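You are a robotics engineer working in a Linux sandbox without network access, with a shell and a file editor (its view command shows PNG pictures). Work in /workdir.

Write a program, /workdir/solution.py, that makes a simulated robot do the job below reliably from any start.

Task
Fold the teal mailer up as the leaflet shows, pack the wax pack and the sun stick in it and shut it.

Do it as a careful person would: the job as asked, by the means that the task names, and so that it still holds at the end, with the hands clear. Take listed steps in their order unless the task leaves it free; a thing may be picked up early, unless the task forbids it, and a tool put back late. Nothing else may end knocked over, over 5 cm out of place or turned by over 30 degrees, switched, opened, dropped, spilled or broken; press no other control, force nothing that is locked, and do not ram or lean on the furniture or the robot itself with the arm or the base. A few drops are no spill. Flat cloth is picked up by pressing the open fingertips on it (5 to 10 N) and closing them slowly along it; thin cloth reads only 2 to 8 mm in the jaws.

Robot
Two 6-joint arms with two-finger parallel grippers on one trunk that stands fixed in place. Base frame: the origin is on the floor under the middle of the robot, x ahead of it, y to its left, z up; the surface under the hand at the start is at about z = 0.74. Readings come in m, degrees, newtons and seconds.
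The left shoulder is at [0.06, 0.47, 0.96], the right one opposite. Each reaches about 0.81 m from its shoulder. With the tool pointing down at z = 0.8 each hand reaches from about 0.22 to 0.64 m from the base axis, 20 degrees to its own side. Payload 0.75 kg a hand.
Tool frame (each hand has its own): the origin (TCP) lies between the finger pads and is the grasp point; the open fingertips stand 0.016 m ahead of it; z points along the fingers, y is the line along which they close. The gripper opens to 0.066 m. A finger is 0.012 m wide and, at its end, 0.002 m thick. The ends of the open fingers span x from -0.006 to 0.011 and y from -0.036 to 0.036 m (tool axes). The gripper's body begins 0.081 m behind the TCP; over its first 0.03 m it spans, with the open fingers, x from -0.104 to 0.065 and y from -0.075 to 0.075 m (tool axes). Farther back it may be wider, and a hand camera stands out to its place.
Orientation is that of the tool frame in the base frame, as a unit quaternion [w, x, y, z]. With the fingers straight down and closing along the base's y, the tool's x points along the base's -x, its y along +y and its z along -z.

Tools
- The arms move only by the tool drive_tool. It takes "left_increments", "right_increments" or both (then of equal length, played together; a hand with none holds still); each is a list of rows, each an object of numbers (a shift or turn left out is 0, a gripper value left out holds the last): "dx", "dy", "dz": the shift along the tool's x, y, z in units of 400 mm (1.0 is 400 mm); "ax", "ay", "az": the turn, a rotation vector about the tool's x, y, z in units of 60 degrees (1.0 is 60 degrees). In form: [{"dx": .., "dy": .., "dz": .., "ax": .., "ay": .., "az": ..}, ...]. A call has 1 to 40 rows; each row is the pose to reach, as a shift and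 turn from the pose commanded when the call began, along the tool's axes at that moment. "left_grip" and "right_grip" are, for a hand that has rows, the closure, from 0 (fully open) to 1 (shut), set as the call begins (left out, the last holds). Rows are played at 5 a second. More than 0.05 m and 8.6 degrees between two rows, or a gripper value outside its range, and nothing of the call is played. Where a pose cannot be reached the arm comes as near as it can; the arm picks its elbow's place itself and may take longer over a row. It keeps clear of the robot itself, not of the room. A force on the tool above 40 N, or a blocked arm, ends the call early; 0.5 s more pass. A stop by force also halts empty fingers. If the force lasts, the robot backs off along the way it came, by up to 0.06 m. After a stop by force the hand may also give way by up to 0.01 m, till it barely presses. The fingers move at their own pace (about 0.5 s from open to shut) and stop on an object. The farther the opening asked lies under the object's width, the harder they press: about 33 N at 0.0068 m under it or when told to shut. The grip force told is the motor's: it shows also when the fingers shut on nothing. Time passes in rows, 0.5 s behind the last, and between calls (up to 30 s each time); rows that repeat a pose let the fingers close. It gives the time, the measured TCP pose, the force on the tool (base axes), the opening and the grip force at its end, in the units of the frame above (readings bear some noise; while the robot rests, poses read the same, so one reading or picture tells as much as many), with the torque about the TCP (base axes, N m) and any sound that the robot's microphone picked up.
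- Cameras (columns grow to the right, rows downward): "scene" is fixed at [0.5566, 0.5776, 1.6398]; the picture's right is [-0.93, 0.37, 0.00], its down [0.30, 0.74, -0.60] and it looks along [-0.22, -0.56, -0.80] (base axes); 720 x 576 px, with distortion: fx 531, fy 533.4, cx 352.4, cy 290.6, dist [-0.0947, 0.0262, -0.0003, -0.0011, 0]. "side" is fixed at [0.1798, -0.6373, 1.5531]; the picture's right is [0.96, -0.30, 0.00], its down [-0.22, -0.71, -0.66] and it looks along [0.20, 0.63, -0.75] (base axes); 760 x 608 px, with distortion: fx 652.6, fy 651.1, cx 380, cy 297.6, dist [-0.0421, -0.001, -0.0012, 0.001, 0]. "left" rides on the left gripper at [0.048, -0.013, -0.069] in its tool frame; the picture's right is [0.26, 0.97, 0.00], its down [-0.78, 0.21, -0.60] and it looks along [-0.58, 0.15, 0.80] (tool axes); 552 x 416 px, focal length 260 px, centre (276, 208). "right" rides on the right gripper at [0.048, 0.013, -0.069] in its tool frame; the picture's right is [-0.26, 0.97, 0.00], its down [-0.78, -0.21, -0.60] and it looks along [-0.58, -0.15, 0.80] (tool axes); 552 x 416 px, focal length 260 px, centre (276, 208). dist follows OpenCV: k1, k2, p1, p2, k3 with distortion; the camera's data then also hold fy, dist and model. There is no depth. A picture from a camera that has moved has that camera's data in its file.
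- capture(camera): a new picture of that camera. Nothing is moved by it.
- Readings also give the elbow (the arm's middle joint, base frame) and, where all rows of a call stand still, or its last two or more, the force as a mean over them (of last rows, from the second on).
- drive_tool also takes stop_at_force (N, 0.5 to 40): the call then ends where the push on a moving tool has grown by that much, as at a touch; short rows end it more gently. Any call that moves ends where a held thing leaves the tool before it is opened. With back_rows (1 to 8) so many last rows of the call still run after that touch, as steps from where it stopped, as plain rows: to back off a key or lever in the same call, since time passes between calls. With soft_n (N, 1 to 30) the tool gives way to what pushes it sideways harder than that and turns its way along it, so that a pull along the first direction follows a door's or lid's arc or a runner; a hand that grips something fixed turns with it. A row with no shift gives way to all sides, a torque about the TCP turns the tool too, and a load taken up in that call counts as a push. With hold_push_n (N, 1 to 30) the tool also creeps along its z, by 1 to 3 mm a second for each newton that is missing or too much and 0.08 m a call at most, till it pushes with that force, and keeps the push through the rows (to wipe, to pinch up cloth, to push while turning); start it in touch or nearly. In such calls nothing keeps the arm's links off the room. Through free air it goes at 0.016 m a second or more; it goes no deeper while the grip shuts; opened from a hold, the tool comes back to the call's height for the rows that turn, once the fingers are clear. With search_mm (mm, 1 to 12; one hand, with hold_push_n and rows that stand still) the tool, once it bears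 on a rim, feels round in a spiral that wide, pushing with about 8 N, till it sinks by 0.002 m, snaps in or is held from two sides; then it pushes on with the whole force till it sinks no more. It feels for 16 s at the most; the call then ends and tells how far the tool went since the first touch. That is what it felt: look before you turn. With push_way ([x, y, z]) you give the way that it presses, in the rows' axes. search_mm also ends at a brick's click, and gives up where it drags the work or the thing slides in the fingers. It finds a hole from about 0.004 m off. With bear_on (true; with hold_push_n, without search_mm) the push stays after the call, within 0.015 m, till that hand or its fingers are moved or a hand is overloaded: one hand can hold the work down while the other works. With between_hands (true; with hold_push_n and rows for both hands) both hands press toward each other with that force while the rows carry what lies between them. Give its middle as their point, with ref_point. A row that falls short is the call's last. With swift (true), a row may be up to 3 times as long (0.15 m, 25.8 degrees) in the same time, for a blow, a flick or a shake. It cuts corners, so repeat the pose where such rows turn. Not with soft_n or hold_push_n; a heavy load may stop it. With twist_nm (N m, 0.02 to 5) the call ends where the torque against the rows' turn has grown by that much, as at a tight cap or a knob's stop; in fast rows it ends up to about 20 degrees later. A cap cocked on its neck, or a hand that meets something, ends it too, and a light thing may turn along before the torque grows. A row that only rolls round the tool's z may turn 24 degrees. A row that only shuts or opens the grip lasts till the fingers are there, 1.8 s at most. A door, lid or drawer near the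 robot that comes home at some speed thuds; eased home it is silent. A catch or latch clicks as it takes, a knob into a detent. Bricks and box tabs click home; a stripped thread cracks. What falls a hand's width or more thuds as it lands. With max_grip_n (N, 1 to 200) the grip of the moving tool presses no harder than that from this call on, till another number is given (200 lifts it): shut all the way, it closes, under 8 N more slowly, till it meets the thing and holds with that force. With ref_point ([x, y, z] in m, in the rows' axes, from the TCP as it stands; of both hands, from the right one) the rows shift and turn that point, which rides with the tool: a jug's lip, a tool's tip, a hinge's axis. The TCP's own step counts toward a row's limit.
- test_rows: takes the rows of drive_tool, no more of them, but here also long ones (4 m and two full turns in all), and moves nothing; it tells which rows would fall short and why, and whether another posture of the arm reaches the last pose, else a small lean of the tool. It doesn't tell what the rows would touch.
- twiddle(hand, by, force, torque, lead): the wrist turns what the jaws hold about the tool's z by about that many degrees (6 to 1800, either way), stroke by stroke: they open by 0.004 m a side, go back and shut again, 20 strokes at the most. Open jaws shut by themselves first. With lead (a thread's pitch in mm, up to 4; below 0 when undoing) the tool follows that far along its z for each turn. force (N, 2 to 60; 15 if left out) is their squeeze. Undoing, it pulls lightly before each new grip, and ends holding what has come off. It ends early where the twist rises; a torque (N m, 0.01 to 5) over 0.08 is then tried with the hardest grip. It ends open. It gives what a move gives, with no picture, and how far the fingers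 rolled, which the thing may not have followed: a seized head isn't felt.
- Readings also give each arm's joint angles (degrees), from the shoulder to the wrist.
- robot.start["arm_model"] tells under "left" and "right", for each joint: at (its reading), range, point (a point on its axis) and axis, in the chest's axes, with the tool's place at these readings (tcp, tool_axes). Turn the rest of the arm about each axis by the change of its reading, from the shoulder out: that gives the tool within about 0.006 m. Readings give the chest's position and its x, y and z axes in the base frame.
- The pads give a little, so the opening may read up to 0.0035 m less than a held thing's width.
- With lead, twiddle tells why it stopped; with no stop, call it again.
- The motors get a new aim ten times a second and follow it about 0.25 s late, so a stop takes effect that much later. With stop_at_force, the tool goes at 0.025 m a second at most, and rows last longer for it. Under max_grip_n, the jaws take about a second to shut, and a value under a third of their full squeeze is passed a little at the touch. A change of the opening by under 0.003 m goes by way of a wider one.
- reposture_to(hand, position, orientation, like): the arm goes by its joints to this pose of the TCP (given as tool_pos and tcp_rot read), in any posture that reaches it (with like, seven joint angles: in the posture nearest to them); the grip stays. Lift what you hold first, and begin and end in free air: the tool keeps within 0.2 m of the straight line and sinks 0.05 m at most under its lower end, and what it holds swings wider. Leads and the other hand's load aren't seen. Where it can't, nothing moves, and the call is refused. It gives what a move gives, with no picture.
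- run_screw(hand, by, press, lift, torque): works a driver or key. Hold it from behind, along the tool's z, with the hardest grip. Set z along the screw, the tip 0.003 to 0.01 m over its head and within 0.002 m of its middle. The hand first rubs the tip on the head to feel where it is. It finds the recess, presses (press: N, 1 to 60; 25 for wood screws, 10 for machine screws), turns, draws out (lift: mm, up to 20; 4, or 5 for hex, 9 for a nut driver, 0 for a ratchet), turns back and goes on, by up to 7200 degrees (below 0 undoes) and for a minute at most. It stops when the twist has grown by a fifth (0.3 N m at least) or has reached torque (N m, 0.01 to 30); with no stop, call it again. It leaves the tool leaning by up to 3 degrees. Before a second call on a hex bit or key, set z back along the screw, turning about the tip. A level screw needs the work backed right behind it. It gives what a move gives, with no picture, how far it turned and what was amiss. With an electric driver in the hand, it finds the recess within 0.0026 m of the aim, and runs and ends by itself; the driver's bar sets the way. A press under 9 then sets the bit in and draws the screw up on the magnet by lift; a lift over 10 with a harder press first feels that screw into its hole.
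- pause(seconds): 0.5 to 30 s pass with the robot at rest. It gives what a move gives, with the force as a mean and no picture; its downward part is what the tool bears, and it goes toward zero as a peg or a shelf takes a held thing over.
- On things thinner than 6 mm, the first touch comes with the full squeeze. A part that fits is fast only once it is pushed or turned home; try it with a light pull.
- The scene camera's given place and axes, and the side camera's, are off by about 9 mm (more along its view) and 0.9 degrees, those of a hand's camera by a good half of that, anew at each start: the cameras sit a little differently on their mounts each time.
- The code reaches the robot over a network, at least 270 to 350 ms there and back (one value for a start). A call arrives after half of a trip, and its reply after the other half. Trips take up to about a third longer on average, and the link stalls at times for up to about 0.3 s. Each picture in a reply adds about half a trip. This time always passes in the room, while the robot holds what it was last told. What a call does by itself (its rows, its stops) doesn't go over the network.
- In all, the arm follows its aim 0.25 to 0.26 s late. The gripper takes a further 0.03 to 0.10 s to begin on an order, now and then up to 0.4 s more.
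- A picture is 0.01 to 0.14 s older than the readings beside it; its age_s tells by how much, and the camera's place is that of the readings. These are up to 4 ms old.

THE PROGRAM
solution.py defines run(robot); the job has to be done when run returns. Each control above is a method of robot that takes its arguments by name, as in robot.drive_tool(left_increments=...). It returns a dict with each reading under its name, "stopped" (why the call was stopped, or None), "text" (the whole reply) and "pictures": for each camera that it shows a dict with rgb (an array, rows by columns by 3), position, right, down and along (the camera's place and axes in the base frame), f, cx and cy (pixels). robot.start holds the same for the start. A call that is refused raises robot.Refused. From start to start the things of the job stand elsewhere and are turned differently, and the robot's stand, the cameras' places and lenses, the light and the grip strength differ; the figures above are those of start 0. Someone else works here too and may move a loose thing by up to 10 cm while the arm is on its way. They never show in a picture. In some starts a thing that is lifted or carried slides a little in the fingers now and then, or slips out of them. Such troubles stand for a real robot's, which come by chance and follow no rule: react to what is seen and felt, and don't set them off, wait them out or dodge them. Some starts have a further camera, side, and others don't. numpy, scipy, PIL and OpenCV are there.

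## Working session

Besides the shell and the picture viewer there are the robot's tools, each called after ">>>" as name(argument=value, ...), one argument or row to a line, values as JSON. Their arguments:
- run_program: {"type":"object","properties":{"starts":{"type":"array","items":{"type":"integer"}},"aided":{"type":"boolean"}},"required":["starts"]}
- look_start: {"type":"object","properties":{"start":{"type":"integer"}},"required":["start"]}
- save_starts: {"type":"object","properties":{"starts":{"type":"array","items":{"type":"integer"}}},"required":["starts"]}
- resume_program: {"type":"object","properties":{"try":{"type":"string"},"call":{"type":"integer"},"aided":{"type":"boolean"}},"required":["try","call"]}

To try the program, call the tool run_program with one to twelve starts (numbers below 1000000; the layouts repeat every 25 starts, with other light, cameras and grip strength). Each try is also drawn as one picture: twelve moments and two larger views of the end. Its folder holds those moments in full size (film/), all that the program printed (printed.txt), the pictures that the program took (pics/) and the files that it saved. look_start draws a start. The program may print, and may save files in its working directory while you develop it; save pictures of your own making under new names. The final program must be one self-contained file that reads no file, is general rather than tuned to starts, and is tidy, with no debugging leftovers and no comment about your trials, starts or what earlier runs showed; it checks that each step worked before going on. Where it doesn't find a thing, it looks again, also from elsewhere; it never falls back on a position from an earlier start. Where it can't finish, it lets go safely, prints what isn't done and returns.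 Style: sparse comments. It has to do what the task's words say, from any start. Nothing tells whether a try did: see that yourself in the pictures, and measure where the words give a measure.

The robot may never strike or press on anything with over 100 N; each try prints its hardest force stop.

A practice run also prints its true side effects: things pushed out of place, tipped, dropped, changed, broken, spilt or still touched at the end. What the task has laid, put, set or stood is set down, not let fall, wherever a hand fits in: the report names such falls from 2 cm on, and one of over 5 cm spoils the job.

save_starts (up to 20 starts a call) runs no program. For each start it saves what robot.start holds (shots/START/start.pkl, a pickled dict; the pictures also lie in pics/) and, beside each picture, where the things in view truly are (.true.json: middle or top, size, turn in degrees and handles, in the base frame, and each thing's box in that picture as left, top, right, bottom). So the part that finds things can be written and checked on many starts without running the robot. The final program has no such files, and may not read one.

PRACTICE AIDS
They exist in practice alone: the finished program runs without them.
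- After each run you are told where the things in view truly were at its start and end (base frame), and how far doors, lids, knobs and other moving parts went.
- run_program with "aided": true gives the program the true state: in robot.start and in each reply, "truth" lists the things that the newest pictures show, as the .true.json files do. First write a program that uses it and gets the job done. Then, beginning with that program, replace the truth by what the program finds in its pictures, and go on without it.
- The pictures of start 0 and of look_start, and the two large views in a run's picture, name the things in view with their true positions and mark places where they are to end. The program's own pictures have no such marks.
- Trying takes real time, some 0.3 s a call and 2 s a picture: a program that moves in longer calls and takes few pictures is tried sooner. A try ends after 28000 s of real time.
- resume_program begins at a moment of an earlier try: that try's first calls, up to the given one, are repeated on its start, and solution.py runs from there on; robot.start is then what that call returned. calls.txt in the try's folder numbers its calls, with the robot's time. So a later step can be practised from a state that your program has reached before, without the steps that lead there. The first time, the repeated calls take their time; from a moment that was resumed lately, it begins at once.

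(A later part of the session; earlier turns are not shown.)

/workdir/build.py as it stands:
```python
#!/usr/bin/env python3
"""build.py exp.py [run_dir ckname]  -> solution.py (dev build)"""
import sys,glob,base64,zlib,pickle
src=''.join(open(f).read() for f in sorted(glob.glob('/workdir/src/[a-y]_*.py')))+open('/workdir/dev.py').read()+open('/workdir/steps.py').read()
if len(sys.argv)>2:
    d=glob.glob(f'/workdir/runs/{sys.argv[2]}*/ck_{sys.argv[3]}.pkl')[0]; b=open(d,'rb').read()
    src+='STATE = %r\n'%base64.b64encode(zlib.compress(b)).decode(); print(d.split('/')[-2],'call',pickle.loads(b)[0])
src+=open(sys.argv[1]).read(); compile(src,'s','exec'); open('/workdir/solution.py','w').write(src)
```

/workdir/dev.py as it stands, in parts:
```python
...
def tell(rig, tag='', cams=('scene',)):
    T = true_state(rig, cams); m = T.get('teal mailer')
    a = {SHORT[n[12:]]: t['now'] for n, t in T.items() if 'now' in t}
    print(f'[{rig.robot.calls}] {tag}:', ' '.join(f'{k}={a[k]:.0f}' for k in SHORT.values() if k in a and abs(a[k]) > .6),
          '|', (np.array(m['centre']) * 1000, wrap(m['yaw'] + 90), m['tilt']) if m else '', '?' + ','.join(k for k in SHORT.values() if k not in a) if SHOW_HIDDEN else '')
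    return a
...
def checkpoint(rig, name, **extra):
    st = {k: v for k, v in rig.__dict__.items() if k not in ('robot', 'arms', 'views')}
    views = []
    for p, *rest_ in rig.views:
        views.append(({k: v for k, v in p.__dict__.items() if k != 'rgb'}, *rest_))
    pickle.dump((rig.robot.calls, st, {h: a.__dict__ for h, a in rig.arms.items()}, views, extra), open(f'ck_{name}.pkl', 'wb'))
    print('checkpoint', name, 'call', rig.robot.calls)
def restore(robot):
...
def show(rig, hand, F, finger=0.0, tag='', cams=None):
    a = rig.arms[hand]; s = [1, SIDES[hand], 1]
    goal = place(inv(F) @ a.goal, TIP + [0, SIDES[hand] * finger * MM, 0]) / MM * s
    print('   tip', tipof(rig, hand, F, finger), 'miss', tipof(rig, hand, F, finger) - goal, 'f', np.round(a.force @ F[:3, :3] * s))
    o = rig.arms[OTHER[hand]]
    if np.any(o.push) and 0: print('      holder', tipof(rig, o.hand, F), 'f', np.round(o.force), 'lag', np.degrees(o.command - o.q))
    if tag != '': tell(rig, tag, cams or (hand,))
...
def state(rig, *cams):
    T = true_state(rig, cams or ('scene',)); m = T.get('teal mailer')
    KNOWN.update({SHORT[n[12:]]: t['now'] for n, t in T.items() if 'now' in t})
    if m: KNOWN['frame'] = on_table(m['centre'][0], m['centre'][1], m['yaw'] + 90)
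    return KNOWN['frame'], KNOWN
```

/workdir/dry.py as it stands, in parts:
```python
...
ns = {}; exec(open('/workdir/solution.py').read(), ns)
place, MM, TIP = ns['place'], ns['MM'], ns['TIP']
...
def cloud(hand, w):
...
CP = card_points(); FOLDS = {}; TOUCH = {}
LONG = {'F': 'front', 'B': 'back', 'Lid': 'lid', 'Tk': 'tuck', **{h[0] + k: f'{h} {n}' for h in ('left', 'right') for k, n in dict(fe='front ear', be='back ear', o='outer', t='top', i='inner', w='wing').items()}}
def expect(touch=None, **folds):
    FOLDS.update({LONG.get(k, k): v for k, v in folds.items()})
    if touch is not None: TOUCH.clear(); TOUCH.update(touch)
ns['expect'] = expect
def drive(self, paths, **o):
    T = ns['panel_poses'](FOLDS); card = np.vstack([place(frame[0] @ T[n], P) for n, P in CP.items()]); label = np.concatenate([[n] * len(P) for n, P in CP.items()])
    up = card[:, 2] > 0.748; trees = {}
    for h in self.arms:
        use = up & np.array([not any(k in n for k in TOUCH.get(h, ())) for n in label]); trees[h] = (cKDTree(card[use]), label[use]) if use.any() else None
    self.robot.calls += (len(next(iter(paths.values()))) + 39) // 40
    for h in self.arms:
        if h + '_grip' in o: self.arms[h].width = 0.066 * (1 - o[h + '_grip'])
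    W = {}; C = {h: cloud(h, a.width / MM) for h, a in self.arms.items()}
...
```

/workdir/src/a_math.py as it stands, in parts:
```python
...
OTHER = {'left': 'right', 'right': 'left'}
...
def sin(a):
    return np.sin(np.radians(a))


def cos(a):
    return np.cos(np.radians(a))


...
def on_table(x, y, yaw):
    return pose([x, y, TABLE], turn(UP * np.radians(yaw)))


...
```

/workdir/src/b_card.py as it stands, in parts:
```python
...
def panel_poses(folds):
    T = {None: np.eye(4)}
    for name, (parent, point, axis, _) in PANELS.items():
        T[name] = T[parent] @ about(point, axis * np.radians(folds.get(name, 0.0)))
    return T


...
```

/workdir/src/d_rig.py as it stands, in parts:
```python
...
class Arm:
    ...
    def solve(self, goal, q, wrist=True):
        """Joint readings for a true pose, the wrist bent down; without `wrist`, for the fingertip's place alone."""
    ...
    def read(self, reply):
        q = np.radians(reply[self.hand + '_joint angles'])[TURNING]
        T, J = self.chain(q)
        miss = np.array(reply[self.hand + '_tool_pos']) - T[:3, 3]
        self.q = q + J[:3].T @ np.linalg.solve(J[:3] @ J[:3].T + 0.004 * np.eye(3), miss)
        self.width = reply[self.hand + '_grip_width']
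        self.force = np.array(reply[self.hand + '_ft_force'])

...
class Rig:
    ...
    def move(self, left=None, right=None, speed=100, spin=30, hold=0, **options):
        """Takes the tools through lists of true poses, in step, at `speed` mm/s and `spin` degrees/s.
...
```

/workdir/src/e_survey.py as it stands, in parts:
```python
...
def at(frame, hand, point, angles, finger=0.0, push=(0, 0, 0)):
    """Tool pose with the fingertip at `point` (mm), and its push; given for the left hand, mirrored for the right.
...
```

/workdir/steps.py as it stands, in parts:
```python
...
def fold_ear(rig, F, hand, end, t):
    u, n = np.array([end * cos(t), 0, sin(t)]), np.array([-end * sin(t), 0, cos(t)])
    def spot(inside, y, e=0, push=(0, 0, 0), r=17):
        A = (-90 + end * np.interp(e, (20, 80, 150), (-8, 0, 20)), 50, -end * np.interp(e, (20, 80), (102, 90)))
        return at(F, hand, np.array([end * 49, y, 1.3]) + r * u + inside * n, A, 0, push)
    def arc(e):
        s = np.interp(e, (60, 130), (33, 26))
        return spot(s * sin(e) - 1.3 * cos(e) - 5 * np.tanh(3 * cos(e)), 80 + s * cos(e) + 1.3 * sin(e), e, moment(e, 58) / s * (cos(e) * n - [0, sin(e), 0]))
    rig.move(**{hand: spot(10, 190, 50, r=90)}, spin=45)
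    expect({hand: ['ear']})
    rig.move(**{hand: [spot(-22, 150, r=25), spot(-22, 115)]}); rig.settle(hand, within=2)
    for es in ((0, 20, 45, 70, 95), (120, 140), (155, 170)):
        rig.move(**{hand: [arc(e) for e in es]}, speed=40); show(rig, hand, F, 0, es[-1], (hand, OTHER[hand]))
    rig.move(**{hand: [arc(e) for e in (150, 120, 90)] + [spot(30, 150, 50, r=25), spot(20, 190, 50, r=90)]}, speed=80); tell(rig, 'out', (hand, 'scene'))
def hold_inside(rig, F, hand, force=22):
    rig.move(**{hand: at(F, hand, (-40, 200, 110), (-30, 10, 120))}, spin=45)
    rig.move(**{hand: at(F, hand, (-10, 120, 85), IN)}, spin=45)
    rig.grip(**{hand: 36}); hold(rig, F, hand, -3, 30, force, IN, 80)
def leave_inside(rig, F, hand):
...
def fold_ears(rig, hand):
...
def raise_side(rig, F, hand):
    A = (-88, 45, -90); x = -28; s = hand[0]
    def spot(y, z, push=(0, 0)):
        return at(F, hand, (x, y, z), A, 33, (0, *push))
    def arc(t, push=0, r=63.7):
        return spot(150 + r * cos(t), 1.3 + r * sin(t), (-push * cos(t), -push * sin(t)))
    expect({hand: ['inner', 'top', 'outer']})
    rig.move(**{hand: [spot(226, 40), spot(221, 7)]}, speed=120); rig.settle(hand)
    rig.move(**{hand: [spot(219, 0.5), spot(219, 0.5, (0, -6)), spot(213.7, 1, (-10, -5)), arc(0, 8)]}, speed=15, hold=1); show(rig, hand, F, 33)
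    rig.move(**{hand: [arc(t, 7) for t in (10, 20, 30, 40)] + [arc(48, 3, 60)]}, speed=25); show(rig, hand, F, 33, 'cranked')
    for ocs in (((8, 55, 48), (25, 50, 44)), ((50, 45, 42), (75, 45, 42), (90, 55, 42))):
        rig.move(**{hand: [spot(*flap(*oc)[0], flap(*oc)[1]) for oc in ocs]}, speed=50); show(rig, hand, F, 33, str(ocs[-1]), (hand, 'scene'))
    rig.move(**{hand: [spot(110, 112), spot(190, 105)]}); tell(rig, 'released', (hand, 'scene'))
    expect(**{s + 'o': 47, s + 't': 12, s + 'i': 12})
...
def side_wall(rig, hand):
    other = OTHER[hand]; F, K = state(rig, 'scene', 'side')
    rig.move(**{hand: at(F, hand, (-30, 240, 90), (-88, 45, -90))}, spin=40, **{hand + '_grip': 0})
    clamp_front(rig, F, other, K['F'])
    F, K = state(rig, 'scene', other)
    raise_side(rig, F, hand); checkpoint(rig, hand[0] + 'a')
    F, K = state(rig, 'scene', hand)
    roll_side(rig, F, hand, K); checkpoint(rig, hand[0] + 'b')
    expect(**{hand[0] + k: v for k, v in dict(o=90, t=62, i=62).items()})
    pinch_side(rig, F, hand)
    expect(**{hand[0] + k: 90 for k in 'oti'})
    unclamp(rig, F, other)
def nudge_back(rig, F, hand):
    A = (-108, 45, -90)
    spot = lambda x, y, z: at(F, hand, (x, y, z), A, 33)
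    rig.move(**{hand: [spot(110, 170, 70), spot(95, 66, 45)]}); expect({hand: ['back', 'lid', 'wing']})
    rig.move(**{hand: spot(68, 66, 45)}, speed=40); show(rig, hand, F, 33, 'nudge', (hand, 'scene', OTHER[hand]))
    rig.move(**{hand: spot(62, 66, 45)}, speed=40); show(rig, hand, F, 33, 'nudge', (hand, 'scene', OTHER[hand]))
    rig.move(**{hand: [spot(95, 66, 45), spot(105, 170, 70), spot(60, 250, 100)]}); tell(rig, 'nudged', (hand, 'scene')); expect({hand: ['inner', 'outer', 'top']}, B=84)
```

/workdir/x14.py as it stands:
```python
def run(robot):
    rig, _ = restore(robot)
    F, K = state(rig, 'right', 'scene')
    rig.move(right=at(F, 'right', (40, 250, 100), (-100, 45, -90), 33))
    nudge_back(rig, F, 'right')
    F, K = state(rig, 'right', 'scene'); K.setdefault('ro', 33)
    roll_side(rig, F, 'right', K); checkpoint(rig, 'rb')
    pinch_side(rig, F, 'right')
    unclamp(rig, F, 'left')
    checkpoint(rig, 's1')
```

```bash
cd /workdir && python3 - <<'E'
s=open('/workdir/steps.py').read()
a=s.index("def nudge_back")
s=s[:a]+'''def nudge_back(rig, F, hand):
    A = (-112, 50, -90)
    spot = lambda x, y, z: at(F, hand, (x, y, z), A)
    rig.move(**{hand: [spot(115, 170, 70), spot(90, 70, 48)]}, **{hand + '_grip': 1}); expect({hand: ['back']})
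    rig.move(**{hand: spot(60, 70, 48)}, speed=40); show(rig, hand, F, 0, 'nudge', (hand, 'scene', OTHER[hand]))
    rig.move(**{hand: spot(53, 70, 48)}, speed=40); show(rig, hand, F, 0, 'nudge', (hand, 'scene', OTHER[hand]))
    rig.move(**{hand: [spot(90, 70, 48), spot(110, 170, 70), spot(80, 250, 100)]}); tell(rig, 'nudged', (hand, 'scene')); expect({hand: ['inner', 'outer', 'top']}, B=84)
'''
open('/workdir/steps.py','w').write(s)
E
./build.py x14.py 029 ra && ./dry.py 0.395 -0.001 -4 B=75 Lid=8 F=90 lfe=90 rfe=90 lbe=90 rbe=80 lw=26 rw=26 ro=33 rt=9 ri=32 | grep  '!' | head -6
```

```text
029_start6 call 301
  !nudge_back:891 r:finger-lid 2.1 2; r:finger-right wing 0.7 3; r:rail-right wing 3.3 3; r:cam-right wing 6.7 2
  !nudge_back:892 r:finger-lid 2.3 0; r:finger-right wing 0.4 0; r:rail-right wing 2.0 0
  !nudge_back:893 r:finger-right wing 6.1 0; r:cam-right inner 2.7 0
  !roll_side:849 hands 20.4 (('cam'), ('rail'))
  !pinch_side:853 r:finger-front 6.8 0; hands 23.9 (('cam'), ('rail'))
  !pinch_side:854 r:finger-right front ear 2.8 2; r:finger-front 6.8 0; hands 23.9 (('cam'), ('rail'))
```

>>> resume_program(
  try="runs/029_start6",
  call=301,
  aided=true,
)

```text
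start 6: the program ran to its end; ended at 569 s after 53 calls; force stops 0; side effects: none; picture: runs/031_start6/film.png
truly, at the start (base frame, m): teal mailer middle [0.37, 0.003, 0.741], turned -113.0 degrees; wax pack middle [0.418, 0.376, 0.75], turned -17.0 degrees; teal mailer inside top [0.373, 0.001, 0.743], turned -113.0 degrees; sun stick middle [0.482, -0.311, 0.749], turned -20.0 degrees; teal mailer right outer wall middle [0.325, -0.103, 0.741], turned to -0.0 degrees (shut 90.0, open 0.0); teal mailer right wall top middle [0.312, -0.135, 0.741], turned to -0.0 degrees (shut 90.0, open 0.0); teal mailer right back ear middle [0.403, -0.121, 0.741], turned to 0.0 degrees (shut 90.0, open 0.0); teal mailer right inner wall middle [0.298, -0.167, 0.741], turned to -0.0 degrees (shut 90.0, open 0.0); teal mailer right front ear middle [0.258, -0.06, 0.741], turned to -0.0 degrees (shut 90.0, open 0.0); teal mailer back wall middle [0.444, -0.029, 0.741], turned to -0.0 degrees (shut 90.0, open 0.0); teal mailer right lid wing middle [0.479, -0.147, 0.741], turned to 0.0 degrees (shut 90.0, open 0.0); teal mailer front wall middle [0.296, 0.034, 0.741], turned to 0.0 degrees (shut 90.0, open 0.0); teal mailer left front ear middle [0.336, 0.127, 0.741], turned to -0.0 degrees (shut 90.0, open 0.0); teal mailer lid middle [0.517, -0.059, 0.741], turned to -0.0 degrees (shut 90.0, open 0.0); teal mailer left outer wall middle [0.414, 0.109, 0.741], turned to -0.0 degrees (shut 90.0, open 0.0); teal mailer left wall top middle [0.428, 0.141, 0.741], turned to -0.0 degrees (shut 90.0, open 0.0)
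truly, at the end (base frame, m): teal mailer middle [0.396, -0.004, 0.741], turned -94.0 degrees; wax pack middle [0.418, 0.376, 0.75], turned -17.0 degrees; teal mailer inside top [0.4, -0.005, 0.743], turned -94.0 degrees; sun stick middle [0.482, -0.311, 0.749], turned -20.0 degrees; teal mailer right wall top middle [0.387, -0.127, 0.794], turned to 32.9 degrees (shut 90.0, open 0.0); teal mailer right inner wall middle [0.389, -0.099, 0.808], turned to 74.9 degrees (shut 90.0, open 0.0); teal mailer right front ear middle [0.357, -0.082, 0.774], turned to 88.7 degrees (shut 90.0, open 0.0); teal mailer right outer wall middle [0.388, -0.107, 0.766], turned to 51.6 degrees (shut 90.0, open 0.0); teal mailer left front ear middle [0.369, 0.078, 0.774], turned to 90.2 degrees (shut 90.0, open 0.0); teal mailer right lid wing middle [0.456, -0.092, 0.85], turned to 61.9 degrees (shut 90.0, open 0.0); teal mailer left inner wall middle [0.409, 0.179, 0.743], turned to 0.9 degrees (shut 90.0, open 0.0); teal mailer left wall top middle [0.407, 0.145, 0.742], turned to 0.8 degrees (shut 90.0, open 0.0); teal mailer right back ear middle [0.431, -0.091, 0.777], turned to 79.8 degrees (shut 90.0, open 0.0); teal mailer left outer wall middle [0.404, 0.11, 0.742], turned to 0.3 degrees (shut 90.0, open 0.0); teal mailer left lid wing middle [0.481, 0.083, 0.847], turned to 22.1 degrees (shut 90.0, open 0.0); teal mailer left back ear middle [0.442, 0.071, 0.777], turned to 93.0 degrees (shut 90.0, open 0.0)
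truly, parts that move: teal mailer right outer wall turns from 90 (shut) to 0 (open) degrees: -0 at the start, -0.1 to 90.4 on the way, 51.6 at the end; teal mailer right wall top turns from 90 (shut) to 0 (open) degrees: -0 at the start, -0 to 60.9 on the way, 32.9 at the end; teal mailer right back ear turns from 90 (shut) to 0 (open) degrees: 0 at the start, 0 to 90.1 on the way, 79.8 at the end; teal mailer right inner wall turns from 90 (shut) to 0 (open) degrees: -0 at the start, -0 to 131.8 on the way, 74.9 at the end; teal mailer right front ear turns from 90 (shut) to 0 (open) degrees: -0 at the start, -0 to 91 on the way, 88.7 at the end; teal mailer back wall turns from 90 (shut) to 0 (open) degrees: -0 at the start, -0 to 87.9 on the way, 67.2 at the end; teal mailer right lid wing turns from 90 (shut) to 0 (open) degrees: 0 at the start, 0 to 62.1 on the way, 61.9 at the end; teal mailer front wall turns from 90 (shut) to 0 (open) degrees: 0 at the start, 0 to 90.2 on the way, 81.2 at the end
   tip [58.3 69.1 44.6] miss [-1.7 -0.9 -3.4] f [11. -6. -6.]
[309] nudge: F=90 B=83 Lid=7 lfe=90 lbe=93 rfe=90 rbe=80 ro=33 rt=9 ri=32 rw=25 | (array([395.,  -1., 742.]), -4.0, 0) 
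   tip [53.7 70.6 45.3] miss [ 0.7  0.6 -2.7] f [11. -7. -6.]
[313] nudge: F=90 B=88 Lid=7 lfe=90 lbe=93 rfe=90 rbe=80 ro=32 rt=9 ri=32 rw=25 | (array([395.,  -2., 742.]), -4.0, 0) 
[316] nudged: F=90 B=84 Lid=7 lfe=90 lbe=93 lt=1 lw=22 rfe=90 rbe=80 ro=31 ri=32 | (array([395.,  -2., 742.]), -4.0, 0) 
   tip [ -3.  191.1  69.1] miss [-1.  -0.1  0.8] f [-4.  6.  3.]
[321] before: F=90 B=84 Lid=7 lfe=90 lbe=93 lt=1 lw=22 rfe=90 ro=31 rt=9 ri=32 | (array([395.,  -2., 742.]), -4.0, 0) 
   tip [-2.  50.3 92.3] miss [-0.   2.3 -2.3] f [-3. 11.  1.]
[324] (90, 55, 40): F=90 B=66 Lid=7 lfe=90 lbe=93 rfe=90 rbe=90 ro=90 rt=16 ri=44 rw=62 | (array([395.,  -2., 741.]), -4.0, 0) 
   tip [-1.2 40.  66.1] miss [ 0.8  1.7 -0.8] f [-4.  9.  4.]
[327] (90, 95, 40): F=90 B=66 Lid=7 lfe=90 lbe=93 rfe=90 rbe=90 ro=90 rt=28 ri=72 rw=62 | (array([395.,  -2., 741.]), -4.0, 0) 
   tip [-0.7 40.9 43. ] miss [1.3 1.3 0.1] f [ 0. -2.  4.]
[330] (90, 125, 45): F=90 B=66 Lid=7 lfe=90 lbe=93 rfe=90 rbe=90 ro=90 rt=26 ri=102 rw=62 | (array([395.,  -2., 741.]), -4.0, 0) 
checkpoint rb call 330
   tip [-3.2 75.9 33.3] miss [-1.2 -0.6 -0.7] f [ 2. -8.  0.]
[337] w16: F=90 B=66 Lid=7 lfe=90 lbe=93 rfe=91 rbe=90 ro=90 rt=36 ri=128 rw=62 | (array([395.,  -2., 742.]), -4.0, 0) 
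   tip [-3.3 77.9 33. ] miss [-1.2 -2.1 -1. ] f [ 3. -8.  1.]
[340] shut: F=90 B=66 lfe=90 lbe=93 lt=1 rfe=90 rbe=90 ro=90 rt=45 ri=125 rw=62 | (array([395.,  -3., 742.]), -4.0, 0) 
0.0135
   tip [-5.6 80.4 22.4] miss [-3.6  0.4 -7.6] f [ 2. -6.  9.]
[342] z30: F=89 B=66 lfe=90 lbe=93 lt=1 rfe=90 rbe=90 ro=90 rt=60 ri=120 rw=62 | (array([395.,  -3., 741.]), -4.0, 0) 
0.0087
   tip [-5.2 80.3 20.1] miss [-3.2  0.3 -3.9] f [-1. -1. 13.]
[344] z24: F=89 B=66 lfe=90 lbe=93 lt=1 rfe=90 rbe=90 ro=90 rt=61 ri=119 rw=62 | (array([395.,  -3., 741.]), -4.0, 0) 
0.0094
   tip [-5.2 80.3 19.1] miss [-3.2  0.3 -4.9] f [ 0. -4. 14.]
[346] hard: F=89 B=66 lfe=90 lbe=93 lt=1 rfe=90 rbe=90 ro=90 rt=61 ri=119 rw=62 | (array([395.,  -3., 741.]), -4.0, 0) 
0.0083
[348] open: F=89 B=67 lfe=90 lbe=93 lt=1 rfe=90 rbe=90 ro=90 rt=56 ri=121 rw=62 | (array([395.,  -3., 742.]), -4.0, 0) 
[351] done: F=89 B=67 lfe=90 lbe=93 lt=1 rfe=89 rbe=80 ro=52 rt=33 ri=75 rw=62 | (array([395.,  -3., 741.]), -5.0, 0) 
checkpoint s1 call 354
```

```bash
cd /workdir && ls runs/031_start6/pics | grep png | tr '\n' ' '; ./mm.py 031 6 3 560 scene 1
```

```text
352_scene.png 353_right.png 354_scene.png 358_right.png 359_scene.png 360_left.png 362_right.png 363_scene.png 364_left.png 366_right.png 367_scene.png 368_right.png 369_scene.png 372_right.png 374_right.png 375_scene.png 377_right.png 378_scene.png 380_right.png 381_scene.png 388_right.png 391_right.png 393_right.png 395_right.png 397_right.png 399_right.png 401_right.png 402_scene.png 
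```

View /workdir/tmp/m.png

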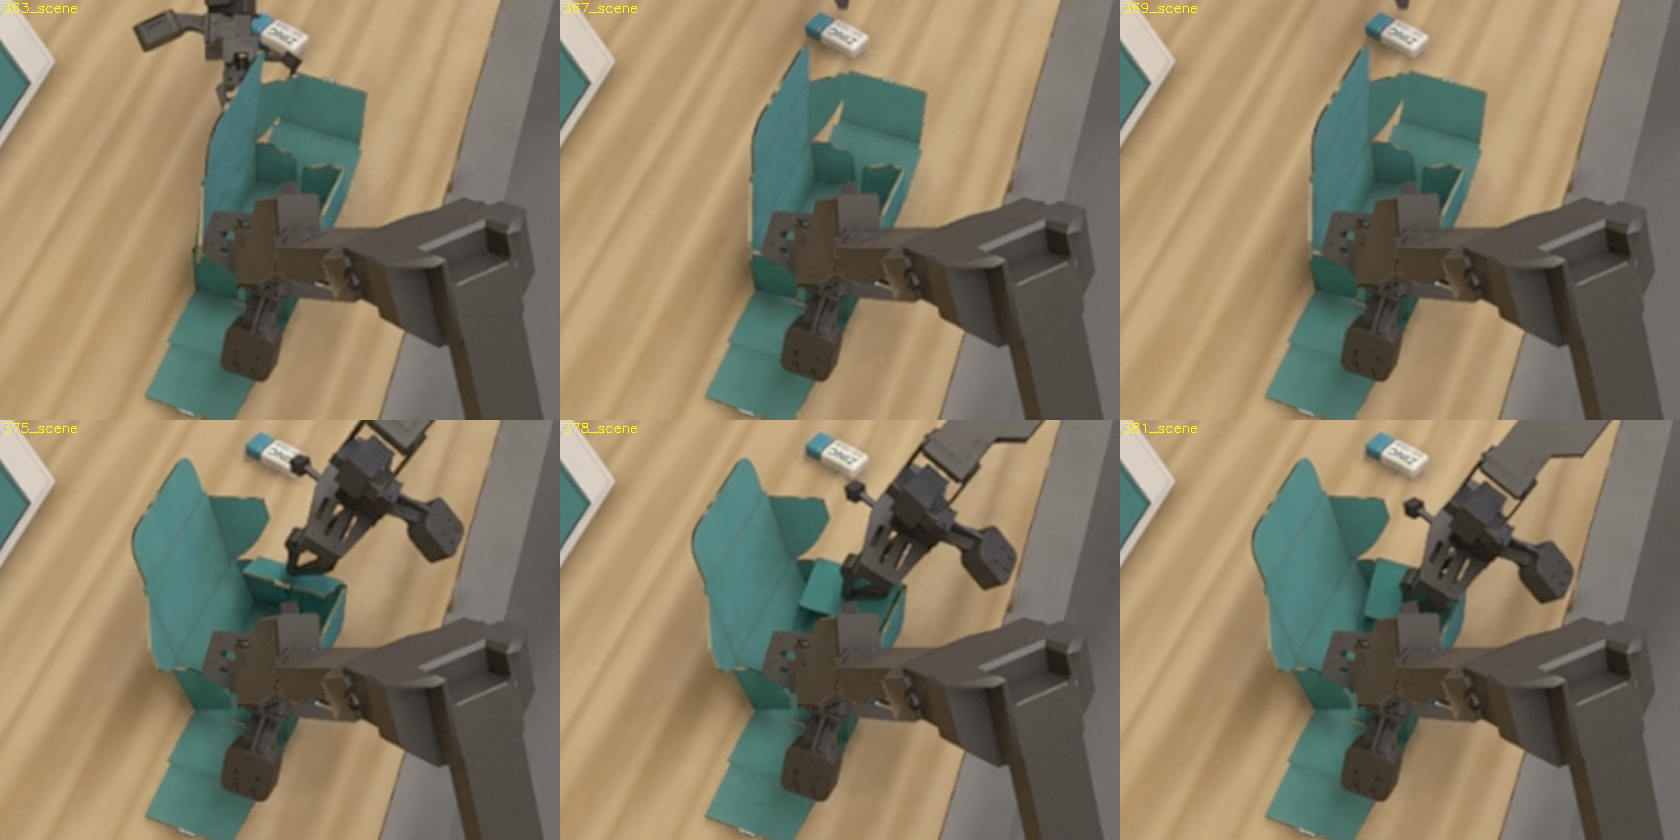

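```bash
cd /workdir && cat > clear.py <<'E'
"""Clearance helpers for pose searches."""
import sys; sys.argv = sys.argv[:1] + ['0.4', '0', '0']
src = open('/workdir/dry.py').read()
exec(src[:src.index('def drive(')])
globals().update({k: v for k, v in ns.items() if not k.startswith('__') and k not in ('expect',)})
RIG, _ = ns['restore'](type('R', (), dict(start={}, Refused=Exception))())
def card(names, **folds):
    T = panel_poses({LONG.get(k, k): v for k, v in folds.items()})
    return cKDTree(np.vstack([place(T[n], P) for n, P in CP.items() if any(k in n for k in names)]) / MM)
I = np.eye(4)
CL = {w: cloud('left', w) for w in (0, 20, 30, 40, 52, 66)}
def pts(point, A, w=0, finger=0):
    return place(at(I, 'left', point, A, finger)[0], CL[w][0]) / MM, CL[w][1]
def joints(point, A, finger=0, x=0.40):
    arm = RIG.arms['left']
    try: return np.degrees(arm.solve(at(on_table(x, 0, 0), 'left', point, A, finger)[0], np.radians([-40, 30, 110, -60, 40, -40.])))
    except Trouble: return None
E
cat > tmp/s1.py <<'E'
exec(open('/workdir/clear.py').read())
t=78; u,n=np.array([cos(t),0,sin(t)]),np.array([-sin(t),0,cos(t)])
wing=card(['left wing','lid','tuck'],B=t,Lid=7,lw=12); 
for e,s,ins,y in ((-1,0,-20,116),(0,36,None,0),(45,36,None,0),(90,30,None,0),(130,26,None,0),(162,26,None,0)):
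    ear=card(['left back ear'],B=t,lbe=max(e,0)); back=card(['back'],B=t,lbe=-90); out=[]
    if ins is None: ins,y=s*sin(e)-1.3*cos(e)-5*np.tanh(3*cos(e)),80+s*cos(e)+1.3*sin(e)
    p=np.array([49,y,1.3])+18*u+ins*n
    for h in range(-110,-55,10):
        for tilt in (40,45,50,55,60):
            for roll in range(-140,-39,10):
                P,names=pts(p,(h,tilt,roll)); z=P[names!='finger',2].min()
                if z<9: continue
                d=wing.query(P,distance_upper_bound=40)[0].min()
                far=np.linalg.norm(P-p,axis=1)>22
                de=ear.query(P[far],distance_upper_bound=40)[0].min()
                out.append((min(d,18)+min(z-9,6)/3,h,tilt,roll,round(d),round(z),round(de,1)))
    out.sort(reverse=True); print(e,p.round()); k=0
    for o in out:
        q=joints(p,o[1:4])
        if q is not None and q[4]>18:
            print('   ',o[1:],q.round()); k+=1
            if k>=7: break
E
python3 tmp/s1.py
```

```text
-1 [ 72. 116.  15.]
    (-60, 50, -40, 18, 19, np.float64(2.7)) [  31.   40.  107.  124.   27. -107.]
    (-70, 50, -40, 21, 19, np.float64(1.7)) [ 28.  42. 103. 103.  33. -96.]
    (-80, 50, -40, 23, 19, np.float64(4.2)) [ 25.  44.  97.  88.  40. -89.]
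    (-80, 45, -120, 18, 22, np.float64(2.8)) [26. 44. 96. 79. 37.  0.]
    (-90, 50, -40, 26, 19, np.float64(7.2)) [ 23.  47.  90.  76.  48. -85.]
    (-90, 45, -40, 19, 28, np.float64(5.7)) [ 25.  46.  89.  68.  46. -78.]
    (-90, 45, -120, 21, 22, np.float64(5.3)) [24. 47. 89. 69. 46.  2.]
0 [ 59. 116.  18.]
    (-60, 50, -40, 20, 21, np.float64(1.5)) [  32.   39.  110.  128.   27. -110.]
    (-60, 50, -50, 20, 17, np.float64(1.5)) [  32.   39.  110.  128.   27. -100.]
    (-60, 50, -130, 21, 17, np.float64(1.5)) [ 32.  39. 111. 129.  28. -22.]
    (-70, 50, -40, 20, 21, np.float64(0.8)) [ 28.  40. 106. 107.  33. -99.]
    (-70, 50, -50, 21, 17, np.float64(1.2)) [ 28.  40. 106. 107.  33. -89.]
    (-70, 50, -130, 22, 17, np.float64(2.8)) [ 28.  41. 107. 108.  33. -10.]
    (-80, 50, -40, 21, 21, np.float64(0.4)) [ 26.  42. 101.  90.  40. -92.]
45 [ 33. 106.  23.]
    (-60, 55, -40, 38, 17, np.float64(2.2)) [  34.   38.  116.  143.   34. -124.]
    (-60, 50, -40, 34, 27, np.float64(1.9)) [  35.   36.  114.  136.   27. -116.]
    (-60, 50, -50, 31, 22, np.float64(1.0)) [  35.   36.  114.  136.   27. -106.]
    (-60, 50, -60, 27, 19, np.float64(2.2)) [ 35.  36. 114. 136.  27. -96.]
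    (-60, 50, -70, 26, 18, np.float64(3.0)) [ 35.  36. 114. 136.  27. -86.]
    (-60, 50, -80, 25, 19, np.float64(2.2)) [ 35.  36. 114. 136.  27. -76.]
    (-60, 50, -110, 18, 19, np.float64(4.3)) [ 35.  37. 115. 136.  27. -47.]
90 [23. 81. 25.]
    (-60, 55, -40, 29, 19, np.float64(7.2)) [  38.   38.  115.  148.   32. -125.]
    (-60, 50, -40, 23, 29, np.float64(5.5)) [  39.   37.  113.  140.   24. -117.]
    (-60, 50, -50, 23, 24, np.float64(6.5)) [  39.   37.  113.  140.   25. -107.]
    (-60, 50, -60, 25, 21, np.float64(6.0)) [ 39.  37. 113. 140.  25. -97.]
    (-60, 50, -70, 30, 20, np.float64(5.9)) [ 39.  37. 113. 140.  25. -87.]
    (-60, 50, -80, 25, 21, np.float64(6.0)) [ 39.  37. 113. 140.  25. -77.]
    (-60, 50, -90, 23, 23, np.float64(4.5)) [ 39.  37. 113. 140.  25. -67.]
130 [28. 64. 24.]
    (-60, 50, -80, 23, 20, np.float64(12.6)) [ 40.  38. 109. 140.  23. -75.]
    (-60, 50, -90, 19, 22, np.float64(13.3)) [ 40.  38. 109. 140.  23. -65.]
    (-70, 50, -80, 17, 20, np.float64(10.5)) [ 37.  40. 106. 115.  28. -60.]
    (-60, 55, -90, 21, 12, np.float64(14.9)) [ 40.  40. 111. 148.  30. -74.]
    (-60, 55, -80, 25, 9, np.float64(14.5)) [ 40.  40. 111. 148.  30. -84.]
    (-70, 55, -80, 19, 9, np.float64(12.2)) [ 36.  41. 108. 125.  34. -71.]
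    (-60, 50, -70, 16, 19, np.float64(12.0)) [ 40.  38. 109. 139.  23. -85.]
162 [39. 56. 22.]
    (-60, 50, -80, 14, 17, np.float64(8.9)) [ 40.  40. 106. 136.  22. -71.]
    (-60, 50, -90, 10, 20, np.float64(8.3)) [ 40.  40. 106. 136.  22. -62.]
    (-60, 55, -90, 11, 10, np.float64(9.4)) [ 40.  41. 108. 146.  29. -72.]
    (-70, 50, -70, 9, 17, np.float64(7.4)) [ 37.  42. 102. 111.  27. -66.]
    (-70, 45, -70, 7, 27, np.float64(6.9)) [ 38.  41. 100.  94.  23. -49.]
    (-70, 50, -80, 7, 17, np.float64(7.0)) [ 37.  42. 102. 111.  27. -56.]
    (-70, 45, -80, 7, 28, np.float64(5.6)) [ 38.  41. 100.  94.  23. -39.]
```

```bash
cd /workdir && python3 - <<'E'
s=open('/workdir/steps.py').read()
s=s.replace("""        A = (-90 + end * np.interp(e, (20, 80, 150), (-8, 0, 20)), 50, -end * np.interp(e, (20, 80), (102, 90)))
""","""        if end > 0: A = (np.interp(e, (0, 45, 90, 140), (-90, -80, -68, -61)), 51, np.interp(e, (30, 90, 130), (-45, -65, -80)))
        else: A = (np.interp(e, (20, 80, 150), (-82, -90, -110)), 50, np.interp(e, (20, 80), (102, 90)))
""")
s=s.replace("rig.move(**{hand: spot(10, 190, 50, r=90)}, spin=45)","rig.move(**{hand: spot(10, 200, 0, r=70)}, spin=45)")
s=s.replace("(120, 140), (155, 170)):","(120, 140), (155, 170 if end > 0 else 163)):")
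s=s.replace("for ocs in (((8, 55, 48), (25, 50, 44)), ((50, 45, 42), (75, 45, 42), (90, 55, 42))):","for ocs in (((5, 60, 50), (15, 72, 45)), ((35, 78, 42), (60, 78, 42), (78, 78, 42))):")
s=s.replace("    F, K = state(rig, 'scene', hand)\n    roll_side","    F, K = state(rig, 'scene', hand, other)\n    if K['B'] < 82: rig.move(**{hand: at(F, hand, (40, 250, 100), (-100, 45, -90), 33)}); nudge_back(rig, F, hand)\n    roll_side")
open('/workdir/steps.py','w').write(s)
E
cat > x13.py <<'E'
def run(robot):
    rig, _ = restore(robot)
    F, K = state(rig)
    rig.move(left=at(F, 'left', (-80, 130, 110), (-40, 5, 0)))
    fold_ears(rig, 'left')
    checkpoint(rig, 'e1')
    fold_ears(rig, 'right')
    checkpoint(rig, 'e2')
    side_wall(rig, 'right')
    checkpoint(rig, 's1')
E
./build.py x13.py 024 f && ./dry.py 0.406 -0.002 -4 B=80 Lid=6 F=81 lw=11 | grep  '!' | grep -v pinch_side | cut -c1-220
```

```text
024_start6 call 171
  !fold_ear:798 hands 17.1 (('rail'), ('rail'))
  !fold_ear:798 hands 13.1 (('rail'), ('rail')); l:finger-back 3.6 1; l:finger-left wing 5.9 1
  !fold_ear:799 hands 21.1 (('rail'), ('rail'))
  !fold_ear:798 l:cam-left wing 6.8 3; hands 24.1 (('rail'), ('rail'))
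  !fold_ear:798 l:finger-front 3.2 0; l:cam-left wing 6.3 1; hands 16.6 (('rail'), ('rail'))
  !fold_ear:799 l:cam-left wing 4.1 0; hands 20.6 (('rail'), ('rail'))
  !fold_ear:798 hands 17.3 (('rail'), ('rail'))
  !fold_ear:798 r:finger-back 3.4 1; hands 12.5 (('rail'), ('rail'))
  !fold_ear:799 hands 21.7 (('rail'), ('rail'))
  !fold_ear:796 right platform 6.9 stalk
  !fold_ear:798 hands 24.4 (('rail'), ('rail'))
  !fold_ear:798 r:finger-front 2.5 0; hands 17.8 (('rail'), ('rail'))
  !fold_ear:799 hands 21.1 (('rail'), ('rail'))
  !let_go:718 l:finger-left front ear 0.5 0; l:finger-left back ear 6.2 1
  !nudge_back:892 r:cam-right wing 4.0 11
  !nudge_back:893 r:finger-right wing 0.2 1; r:cam-right wing 1.8 0; r:cam-right inner 1.3 1; r:rail-right wing 2.0 3; r:finger-lid 1.1 3
  !nudge_back:894 r:finger-lid 0.5 0; r:finger-right wing 0.7 0; r:finger-right inner 5.7 0; r:rail-right wing 2.0 0; r:cam-right inner 1.7 0
  !nudge_back:895 r:finger-right wing 0.7 0; r:rail-right wing 1.8 0; r:cam-right inner 0.9 0
  !roll_side:850 hands 19.4 (('cam'), ('rail'))
  !roll_side:850 hands 24.9 (('cam'), ('rail'))
  !unclamp:874 l:finger-front 0.8 0
```

```bash
cd /workdir && sed -i 's/rig.grip(\*\*{hand: 36}); hold(rig, F, hand, -3, 30, force, IN, 80)/rig.grip(**{hand: 30}); hold(rig, F, hand, -3, 34, force, IN, 80)/' steps.py && ./build.py x13.py 024 f
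```

```text
024_start6 call 171
```

>>> resume_program(
  try="runs/024_start6",
  call=171,
  aided=true,
)

```text
start 6: the program ran to its end; ended at 568 s after 184 calls; force stops 0; side effects: none; picture: runs/032_start6/film.png
truly, at the start (base frame, m): teal mailer middle [0.37, 0.003, 0.741], turned -113.0 degrees; wax pack middle [0.418, 0.376, 0.75], turned -17.0 degrees; teal mailer inside top [0.373, 0.001, 0.743], turned -113.0 degrees; sun stick middle [0.482, -0.311, 0.749], turned -20.0 degrees; teal mailer right outer wall middle [0.325, -0.103, 0.741], turned to -0.0 degrees (shut 90.0, open 0.0); teal mailer right wall top middle [0.312, -0.135, 0.741], turned to -0.0 degrees (shut 90.0, open 0.0); teal mailer right back ear middle [0.403, -0.121, 0.741], turned to 0.0 degrees (shut 90.0, open 0.0); teal mailer right inner wall middle [0.298, -0.167, 0.741], turned to -0.0 degrees (shut 90.0, open 0.0); teal mailer right front ear middle [0.258, -0.06, 0.741], turned to -0.0 degrees (shut 90.0, open 0.0); teal mailer back wall middle [0.444, -0.029, 0.741], turned to -0.0 degrees (shut 90.0, open 0.0); teal mailer right lid wing middle [0.479, -0.147, 0.741], turned to 0.0 degrees (shut 90.0, open 0.0); teal mailer front wall middle [0.296, 0.034, 0.741], turned to 0.0 degrees (shut 90.0, open 0.0); teal mailer left front ear middle [0.336, 0.127, 0.741], turned to -0.0 degrees (shut 90.0, open 0.0); teal mailer lid middle [0.517, -0.059, 0.741], turned to -0.0 degrees (shut 90.0, open 0.0); teal mailer left outer wall middle [0.414, 0.109, 0.741], turned to -0.0 degrees (shut 90.0, open 0.0); teal mailer left wall top middle [0.428, 0.141, 0.741], turned to -0.0 degrees (shut 90.0, open 0.0)
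truly, at the end (base frame, m): teal mailer middle [0.391, -0.002, 0.741], turned -94.0 degrees; wax pack middle [0.418, 0.376, 0.75], turned -17.0 degrees; teal mailer inside top [0.395, -0.002, 0.743], turned -94.0 degrees; sun stick middle [0.482, -0.311, 0.749], turned -20.0 degrees; teal mailer left front ear middle [0.364, 0.081, 0.774], turned to 86.8 degrees (shut 90.0, open 0.0); teal mailer left inner wall middle [0.403, 0.181, 0.743], turned to 0.9 degrees (shut 90.0, open 0.0); teal mailer left wall top middle [0.401, 0.148, 0.742], turned to 0.9 degrees (shut 90.0, open 0.0); teal mailer left outer wall middle [0.399, 0.113, 0.742], turned to 0.3 degrees (shut 90.0, open 0.0); teal mailer right inner wall middle [0.379, -0.185, 0.742], turned to -0.0 degrees (shut 90.0, open 0.0); teal mailer left back ear middle [0.44, 0.074, 0.778], turned to 91.9 degrees (shut 90.0, open 0.0); teal mailer right front ear middle [0.331, -0.099, 0.771], turned to -0.8 degrees (shut 90.0, open 0.0); teal mailer right wall top middle [0.381, -0.151, 0.742], turned to 0.7 degrees (shut 90.0, open 0.0); teal mailer left lid wing middle [0.489, 0.086, 0.843], turned to 11.3 degrees (shut 90.0, open 0.0); teal mailer right lid wing middle [0.481, -0.103, 0.841], turned to -1.2 degrees (shut 90.0, open 0.0); teal mailer right outer wall middle [0.384, -0.117, 0.742], turned to 0.1 degrees (shut 90.0, open 0.0); teal mailer right back ear middle [0.43, -0.083, 0.778], turned to 92.9 degrees (shut 90.0, open 0.0)
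truly, parts that move: teal mailer right outer wall turns from 90 (shut) to 0 (open) degrees: -0 at the start, -0 to 0.1 on the way, 0.1 at the end; teal mailer right wall top turns from 90 (shut) to 0 (open) degrees: -0 at the start, -0 to 0.9 on the way, 0.7 at the end; teal mailer right back ear turns from 90 (shut) to 0 (open) degrees: 0 at the start, -6.8 to 172 on the way, 92.9 at the end; teal mailer right inner wall turns from 90 (shut) to 0 (open) degrees: -0 at the start, -0 to -0 on the way, -0 at the end; teal mailer right front ear turns from 90 (shut) to 0 (open) degrees: -0 at the start, -1 to -0 on the way, -0.8 at the end; teal mailer back wall turns from 90 (shut) to 0 (open) degrees: -0 at the start, -0 to 75 on the way, 62.6 at the end; teal mailer right lid wing turns from 90 (shut) to 0 (open) degrees: 0 at the start, -1.3 to 0 on the way, -1.2 at the end; teal mailer front wall turns from 90 (shut) to 0 (open) degrees: 0 at the start, 0 to 87.8 on the way, 81 at the end
=-1 rbe=93 rw=-1 | (array([394.,  -1., 742.]), -3.0, 0) 
[303] released: F=87 B=65 Lid=6 lfe=87 lbe=92 lt=1 li=1 lw=11 rfe=-1 rbe=93 | (array([394.,  -1., 742.]), -3.0, 0) 
checkpoint ra call 303
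   tip [ 60.1 119.8  74.5] miss [ 0.2 49.8 26.5] f [11. -5. -5.]
[312] nudge: F=87 B=66 Lid=6 lfe=87 lbe=92 lt=1 rbe=93 rt=1 rw=-1 | (array([394.,  -1., 742.]), -3.0, 0) 
   tip [ 54.1 120.3  74.1] miss [ 1.1 50.3 26.1] f [11. -4. -6.]
[316] nudge: F=87 B=66 Lid=6 lfe=87 lbe=92 rfe=-1 rbe=93 rt=1 rw=-1 | (array([394.,  -1., 742.]), -3.0, 0) 
[319] nudged: F=87 B=62 Lid=6 lfe=87 lbe=92 lt=1 li=1 lw=11 rfe=-1 rbe=93 | (array([394.,  -1., 742.]), -3.0, 0) 
   tip [ -3.8 297.2   1.7] miss [-1.8 51.9 30.6] f [-18.  11.  24.]
[322] before: F=87 B=62 Lid=6 lfe=87 lbe=92 lt=1 li=1 lw=11 rfe=-1 rbe=93 | (array([394.,  -1., 742.]), -4.0, 0) 
   tip [ -2.9  99.7 120.8] miss [-0.9 51.6 26.2] f [-3.  8.  0.]
[325] (90, 55, 40): F=87 B=62 lfe=87 lbe=92 lt=1 rfe=-1 rbe=93 rt=1 rw=-1 | (array([394.,  -1., 742.]), -4.0, 0) 
   tip [-0.8 89.7 93.5] miss [ 1.2 51.5 26.6] f [-3.  6.  1.]
[328] (90, 95, 40): F=87 B=62 lfe=87 lbe=92 lt=1 rfe=-1 rbe=93 rt=1 rw=-1 | (array([394.,  -1., 742.]), -4.0, 0) 
   tip [ 1.  93.4 68.7] miss [ 3.  53.9 25.8] f [-0. -2.  3.]
[331] (90, 125, 45): F=87 B=62 lfe=87 lbe=92 lt=1 rfe=-1 rbe=93 rt=1 rw=-1 | (array([394.,  -1., 742.]), -4.0, 0) 
checkpoint rb call 331
   tip [  1.3 127.8  61.8] miss [ 3.3 51.3 27.8] f [ 2. -6. -3.]
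[338] w16: F=87 B=62 lfe=87 lbe=92 lt=1 rfe=-1 rbe=93 rt=1 rw=-1 | (array([394.,  -1., 742.]), -4.0, 0) 
   tip [  1.8 132.5  62.3] miss [ 3.8 52.5 28.3] f [ 3. -4. -3.]
[341] shut: F=87 B=62 lfe=87 lbe=92 lt=1 rfe=-1 rbe=93 rt=1 rw=-1 | (array([394.,  -1., 742.]), -4.0, 0) 
0.0
   tip [ -5.5 141.9  41.4] miss [-3.5 61.9 11.4] f [ 1. -2.  3.]
[343] z30: F=87 B=62 lfe=87 lbe=92 lt=1 rfe=-1 rbe=93 rt=1 rw=-1 | (array([394.,  -1., 742.]), -4.0, 0) 
0.0
   tip [ -5.8 143.1  34.1] miss [-3.8 63.1 10.1] f [-1.  1.  3.]
[345] z24: F=87 B=62 lfe=87 lbe=92 lt=1 rfe=-1 rbe=93 rt=1 rw=-1 | (array([394.,  -1., 742.]), -4.0, 0) 
0.0
   tip [ -5.8 143.2  33.9] miss [-3.8 63.2  9.9] f [-2.  2.  2.]
[347] hard: F=87 B=62 lfe=87 lbe=92 lt=1 rfe=-1 rbe=93 rt=1 rw=-1 | (array([394.,  -1., 742.]), -4.0, 0) 
0.0
[349] open: F=87 B=62 lfe=87 lbe=92 lt=1 rfe=-1 rbe=93 rt=1 rw=-1 | (array([394.,  -1., 742.]), -4.0, 0) 
[352] done: F=87 B=62 Lid=6 lfe=87 lbe=92 lt=1 lw=11 rfe=-1 rbe=93 rt=1 | (array([394.,  -1., 742.]), -4.0, 0) 
checkpoint s1 call 355
```

```bash
cd /workdir && grep -vE "^   tip" runs/032*/printed.txt | sed 's/ [lr][ti]=1 / /g; s/ [lr][ti]=1 / /g; s/(array//' | cut -c1-150 | head -32
```

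```text
[192] 95: F=81 B=75 lfe=-1 lbe=97 lw=11 rfe=-1 rbe=-7 | ([406.,  -2., 741.]), -4.0, 0) 
[195] 140: F=81 B=69 Lid=6 lfe=-1 lbe=143 lw=11 rfe=-1 rbe=-7 | ([406.,  -2., 741.]), -4.0, 0) 
[198] 170: F=81 B=62 Lid=6 lfe=-1 lbe=171 lw=11 rfe=-1 rbe=-7 | ([406.,  -2., 741.]), -4.0, 0) 
[201] out: F=81 B=63 Lid=6 lbe=92 lw=11 rfe=-1 rbe=-7 rw=-1 | ([406.,  -2., 741.]), -4.0, 0) 
[210] 95: F=84 B=63 lfe=102 lbe=92 lw=11 rfe=-1 rbe=-7 | ([406.,  -2., 741.]), -4.0, 0) 
[213] 140: F=80 B=63 Lid=6 lfe=142 lbe=92 rfe=-1 rbe=-7 | ([406.,  -2., 741.]), -4.0, 0) 
[216] 163: F=69 B=63 Lid=6 lfe=159 lbe=92 rfe=-1 rbe=-7 | ([406.,  -2., 741.]), -4.0, 0) 
[219] out: F=68 B=63 Lid=6 lfe=87 lbe=92 rfe=-1 rbe=-7 | ([406.,  -2., 741.]), -4.0, 0) 
checkpoint e1 call 222
[241] 95: F=68 B=67 lfe=87 lbe=92 rfe=-1 rbe=95 rw=-1 | ([406.,  -1., 741.]), -4.0, 0) 
[244] 140: F=68 B=65 Lid=6 lfe=87 lbe=92 rfe=-1 rbe=140 rw=-1 | ([407.,  -1., 741.]), -4.0, 0) 
[247] 170: F=68 B=59 Lid=6 lfe=87 lbe=92 rfe=-1 rbe=172 rw=-1 | ([407.,  -1., 741.]), -4.0, 0) 
[250] out: F=68 B=62 Lid=6 lfe=87 lbe=92 rfe=-1 rbe=93 rw=-1 | ([407.,  -1., 741.]), -4.0, 0) 
[261] 95: F=68 B=62 lfe=87 lbe=92 rfe=-1 rbe=93 rw=-1 | ([407.,  -1., 741.]), -4.0, 0) 
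[264] 140: F=68 B=62 Lid=6 lfe=87 lbe=92 rfe=-1 rbe=93 | ([407.,  -1., 741.]), -4.0, 0) 
[267] 163: F=68 B=62 Lid=6 lfe=87 lbe=92 rfe=-1 rbe=93 | ([407.,  -1., 741.]), -4.0, 0) 
[270] out: F=68 B=62 Lid=6 lfe=87 lbe=92 lw=11 rfe=-1 rbe=93 | ([407.,  -1., 741.]), -4.0, 0) 
checkpoint e2 call 273
[282] clamped: F=87 B=65 Lid=6 lfe=87 lbe=92 lw=11 rfe=-1 rbe=93 | ([395.,  -1., 741.]), -3.0, 0) 
0.0025
[284] pressed: F=88 B=65 Lid=6 lfe=87 lbe=92 lw=11 rfe=-1 rbe=93 | ([395.,  -1., 742.]), -3.0, 0) 
[294] cranked: F=87 B=65 Lid=6 lfe=87 lbe=92 lw=11 rfe=-1 rbe=93 | ([394.,  -1., 742.]), -3.0, 0) 
[297] (15, 72, 45): F=87 B=65 Lid=6 lfe=87 lbe=92 rfe=-1 rbe=93 rw=-1 | ([394.,  -1., 742.]), -3.0, 0) 
[300] (78, 78, 42): F=87 B=65 Lid=6 lfe=87 lbe=92 lw=11 rfe=-1 rbe=93 rw=-1 | ([394.,  -1., 742.]), -3.0, 0) 
[303] released: F=87 B=65 Lid=6 lfe=87 lbe=92 lw=11 rfe=-1 rbe=93 | ([394.,  -1., 742.]), -3.0, 0) 
checkpoint ra call 303
[312] nudge: F=87 B=66 Lid=6 lfe=87 lbe=92 rbe=93 rw=-1 | ([394.,  -1., 742.]), -3.0, 0) 
[316] nudge: F=87 B=66 Lid=6 lfe=87 lbe=92 rfe=-1 rbe=93 rw=-1 | ([394.,  -1., 742.]), -3.0, 0) 
[319] nudged: F=87 B=62 Lid=6 lfe=87 lbe=92 lw=11 rfe=-1 rbe=93 | ([394.,  -1., 742.]), -3.0, 0) 
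[322] before: F=87 B=62 Lid=6 lfe=87 lbe=92 lw=11 rfe=-1 rbe=93 | ([394.,  -1., 742.]), -4.0, 0) 
[325] (90, 55, 40): F=87 B=62 lfe=87 lbe=92 rfe=-1 rbe=93 rw=-1 | ([394.,  -1., 742.]), -4.0, 0) 
[328] (90, 95, 40): F=87 B=62 lfe=87 lbe=92 rfe=-1 rbe=93 rw=-1 | ([394.,  -1., 742.]), -4.0, 0) 
```

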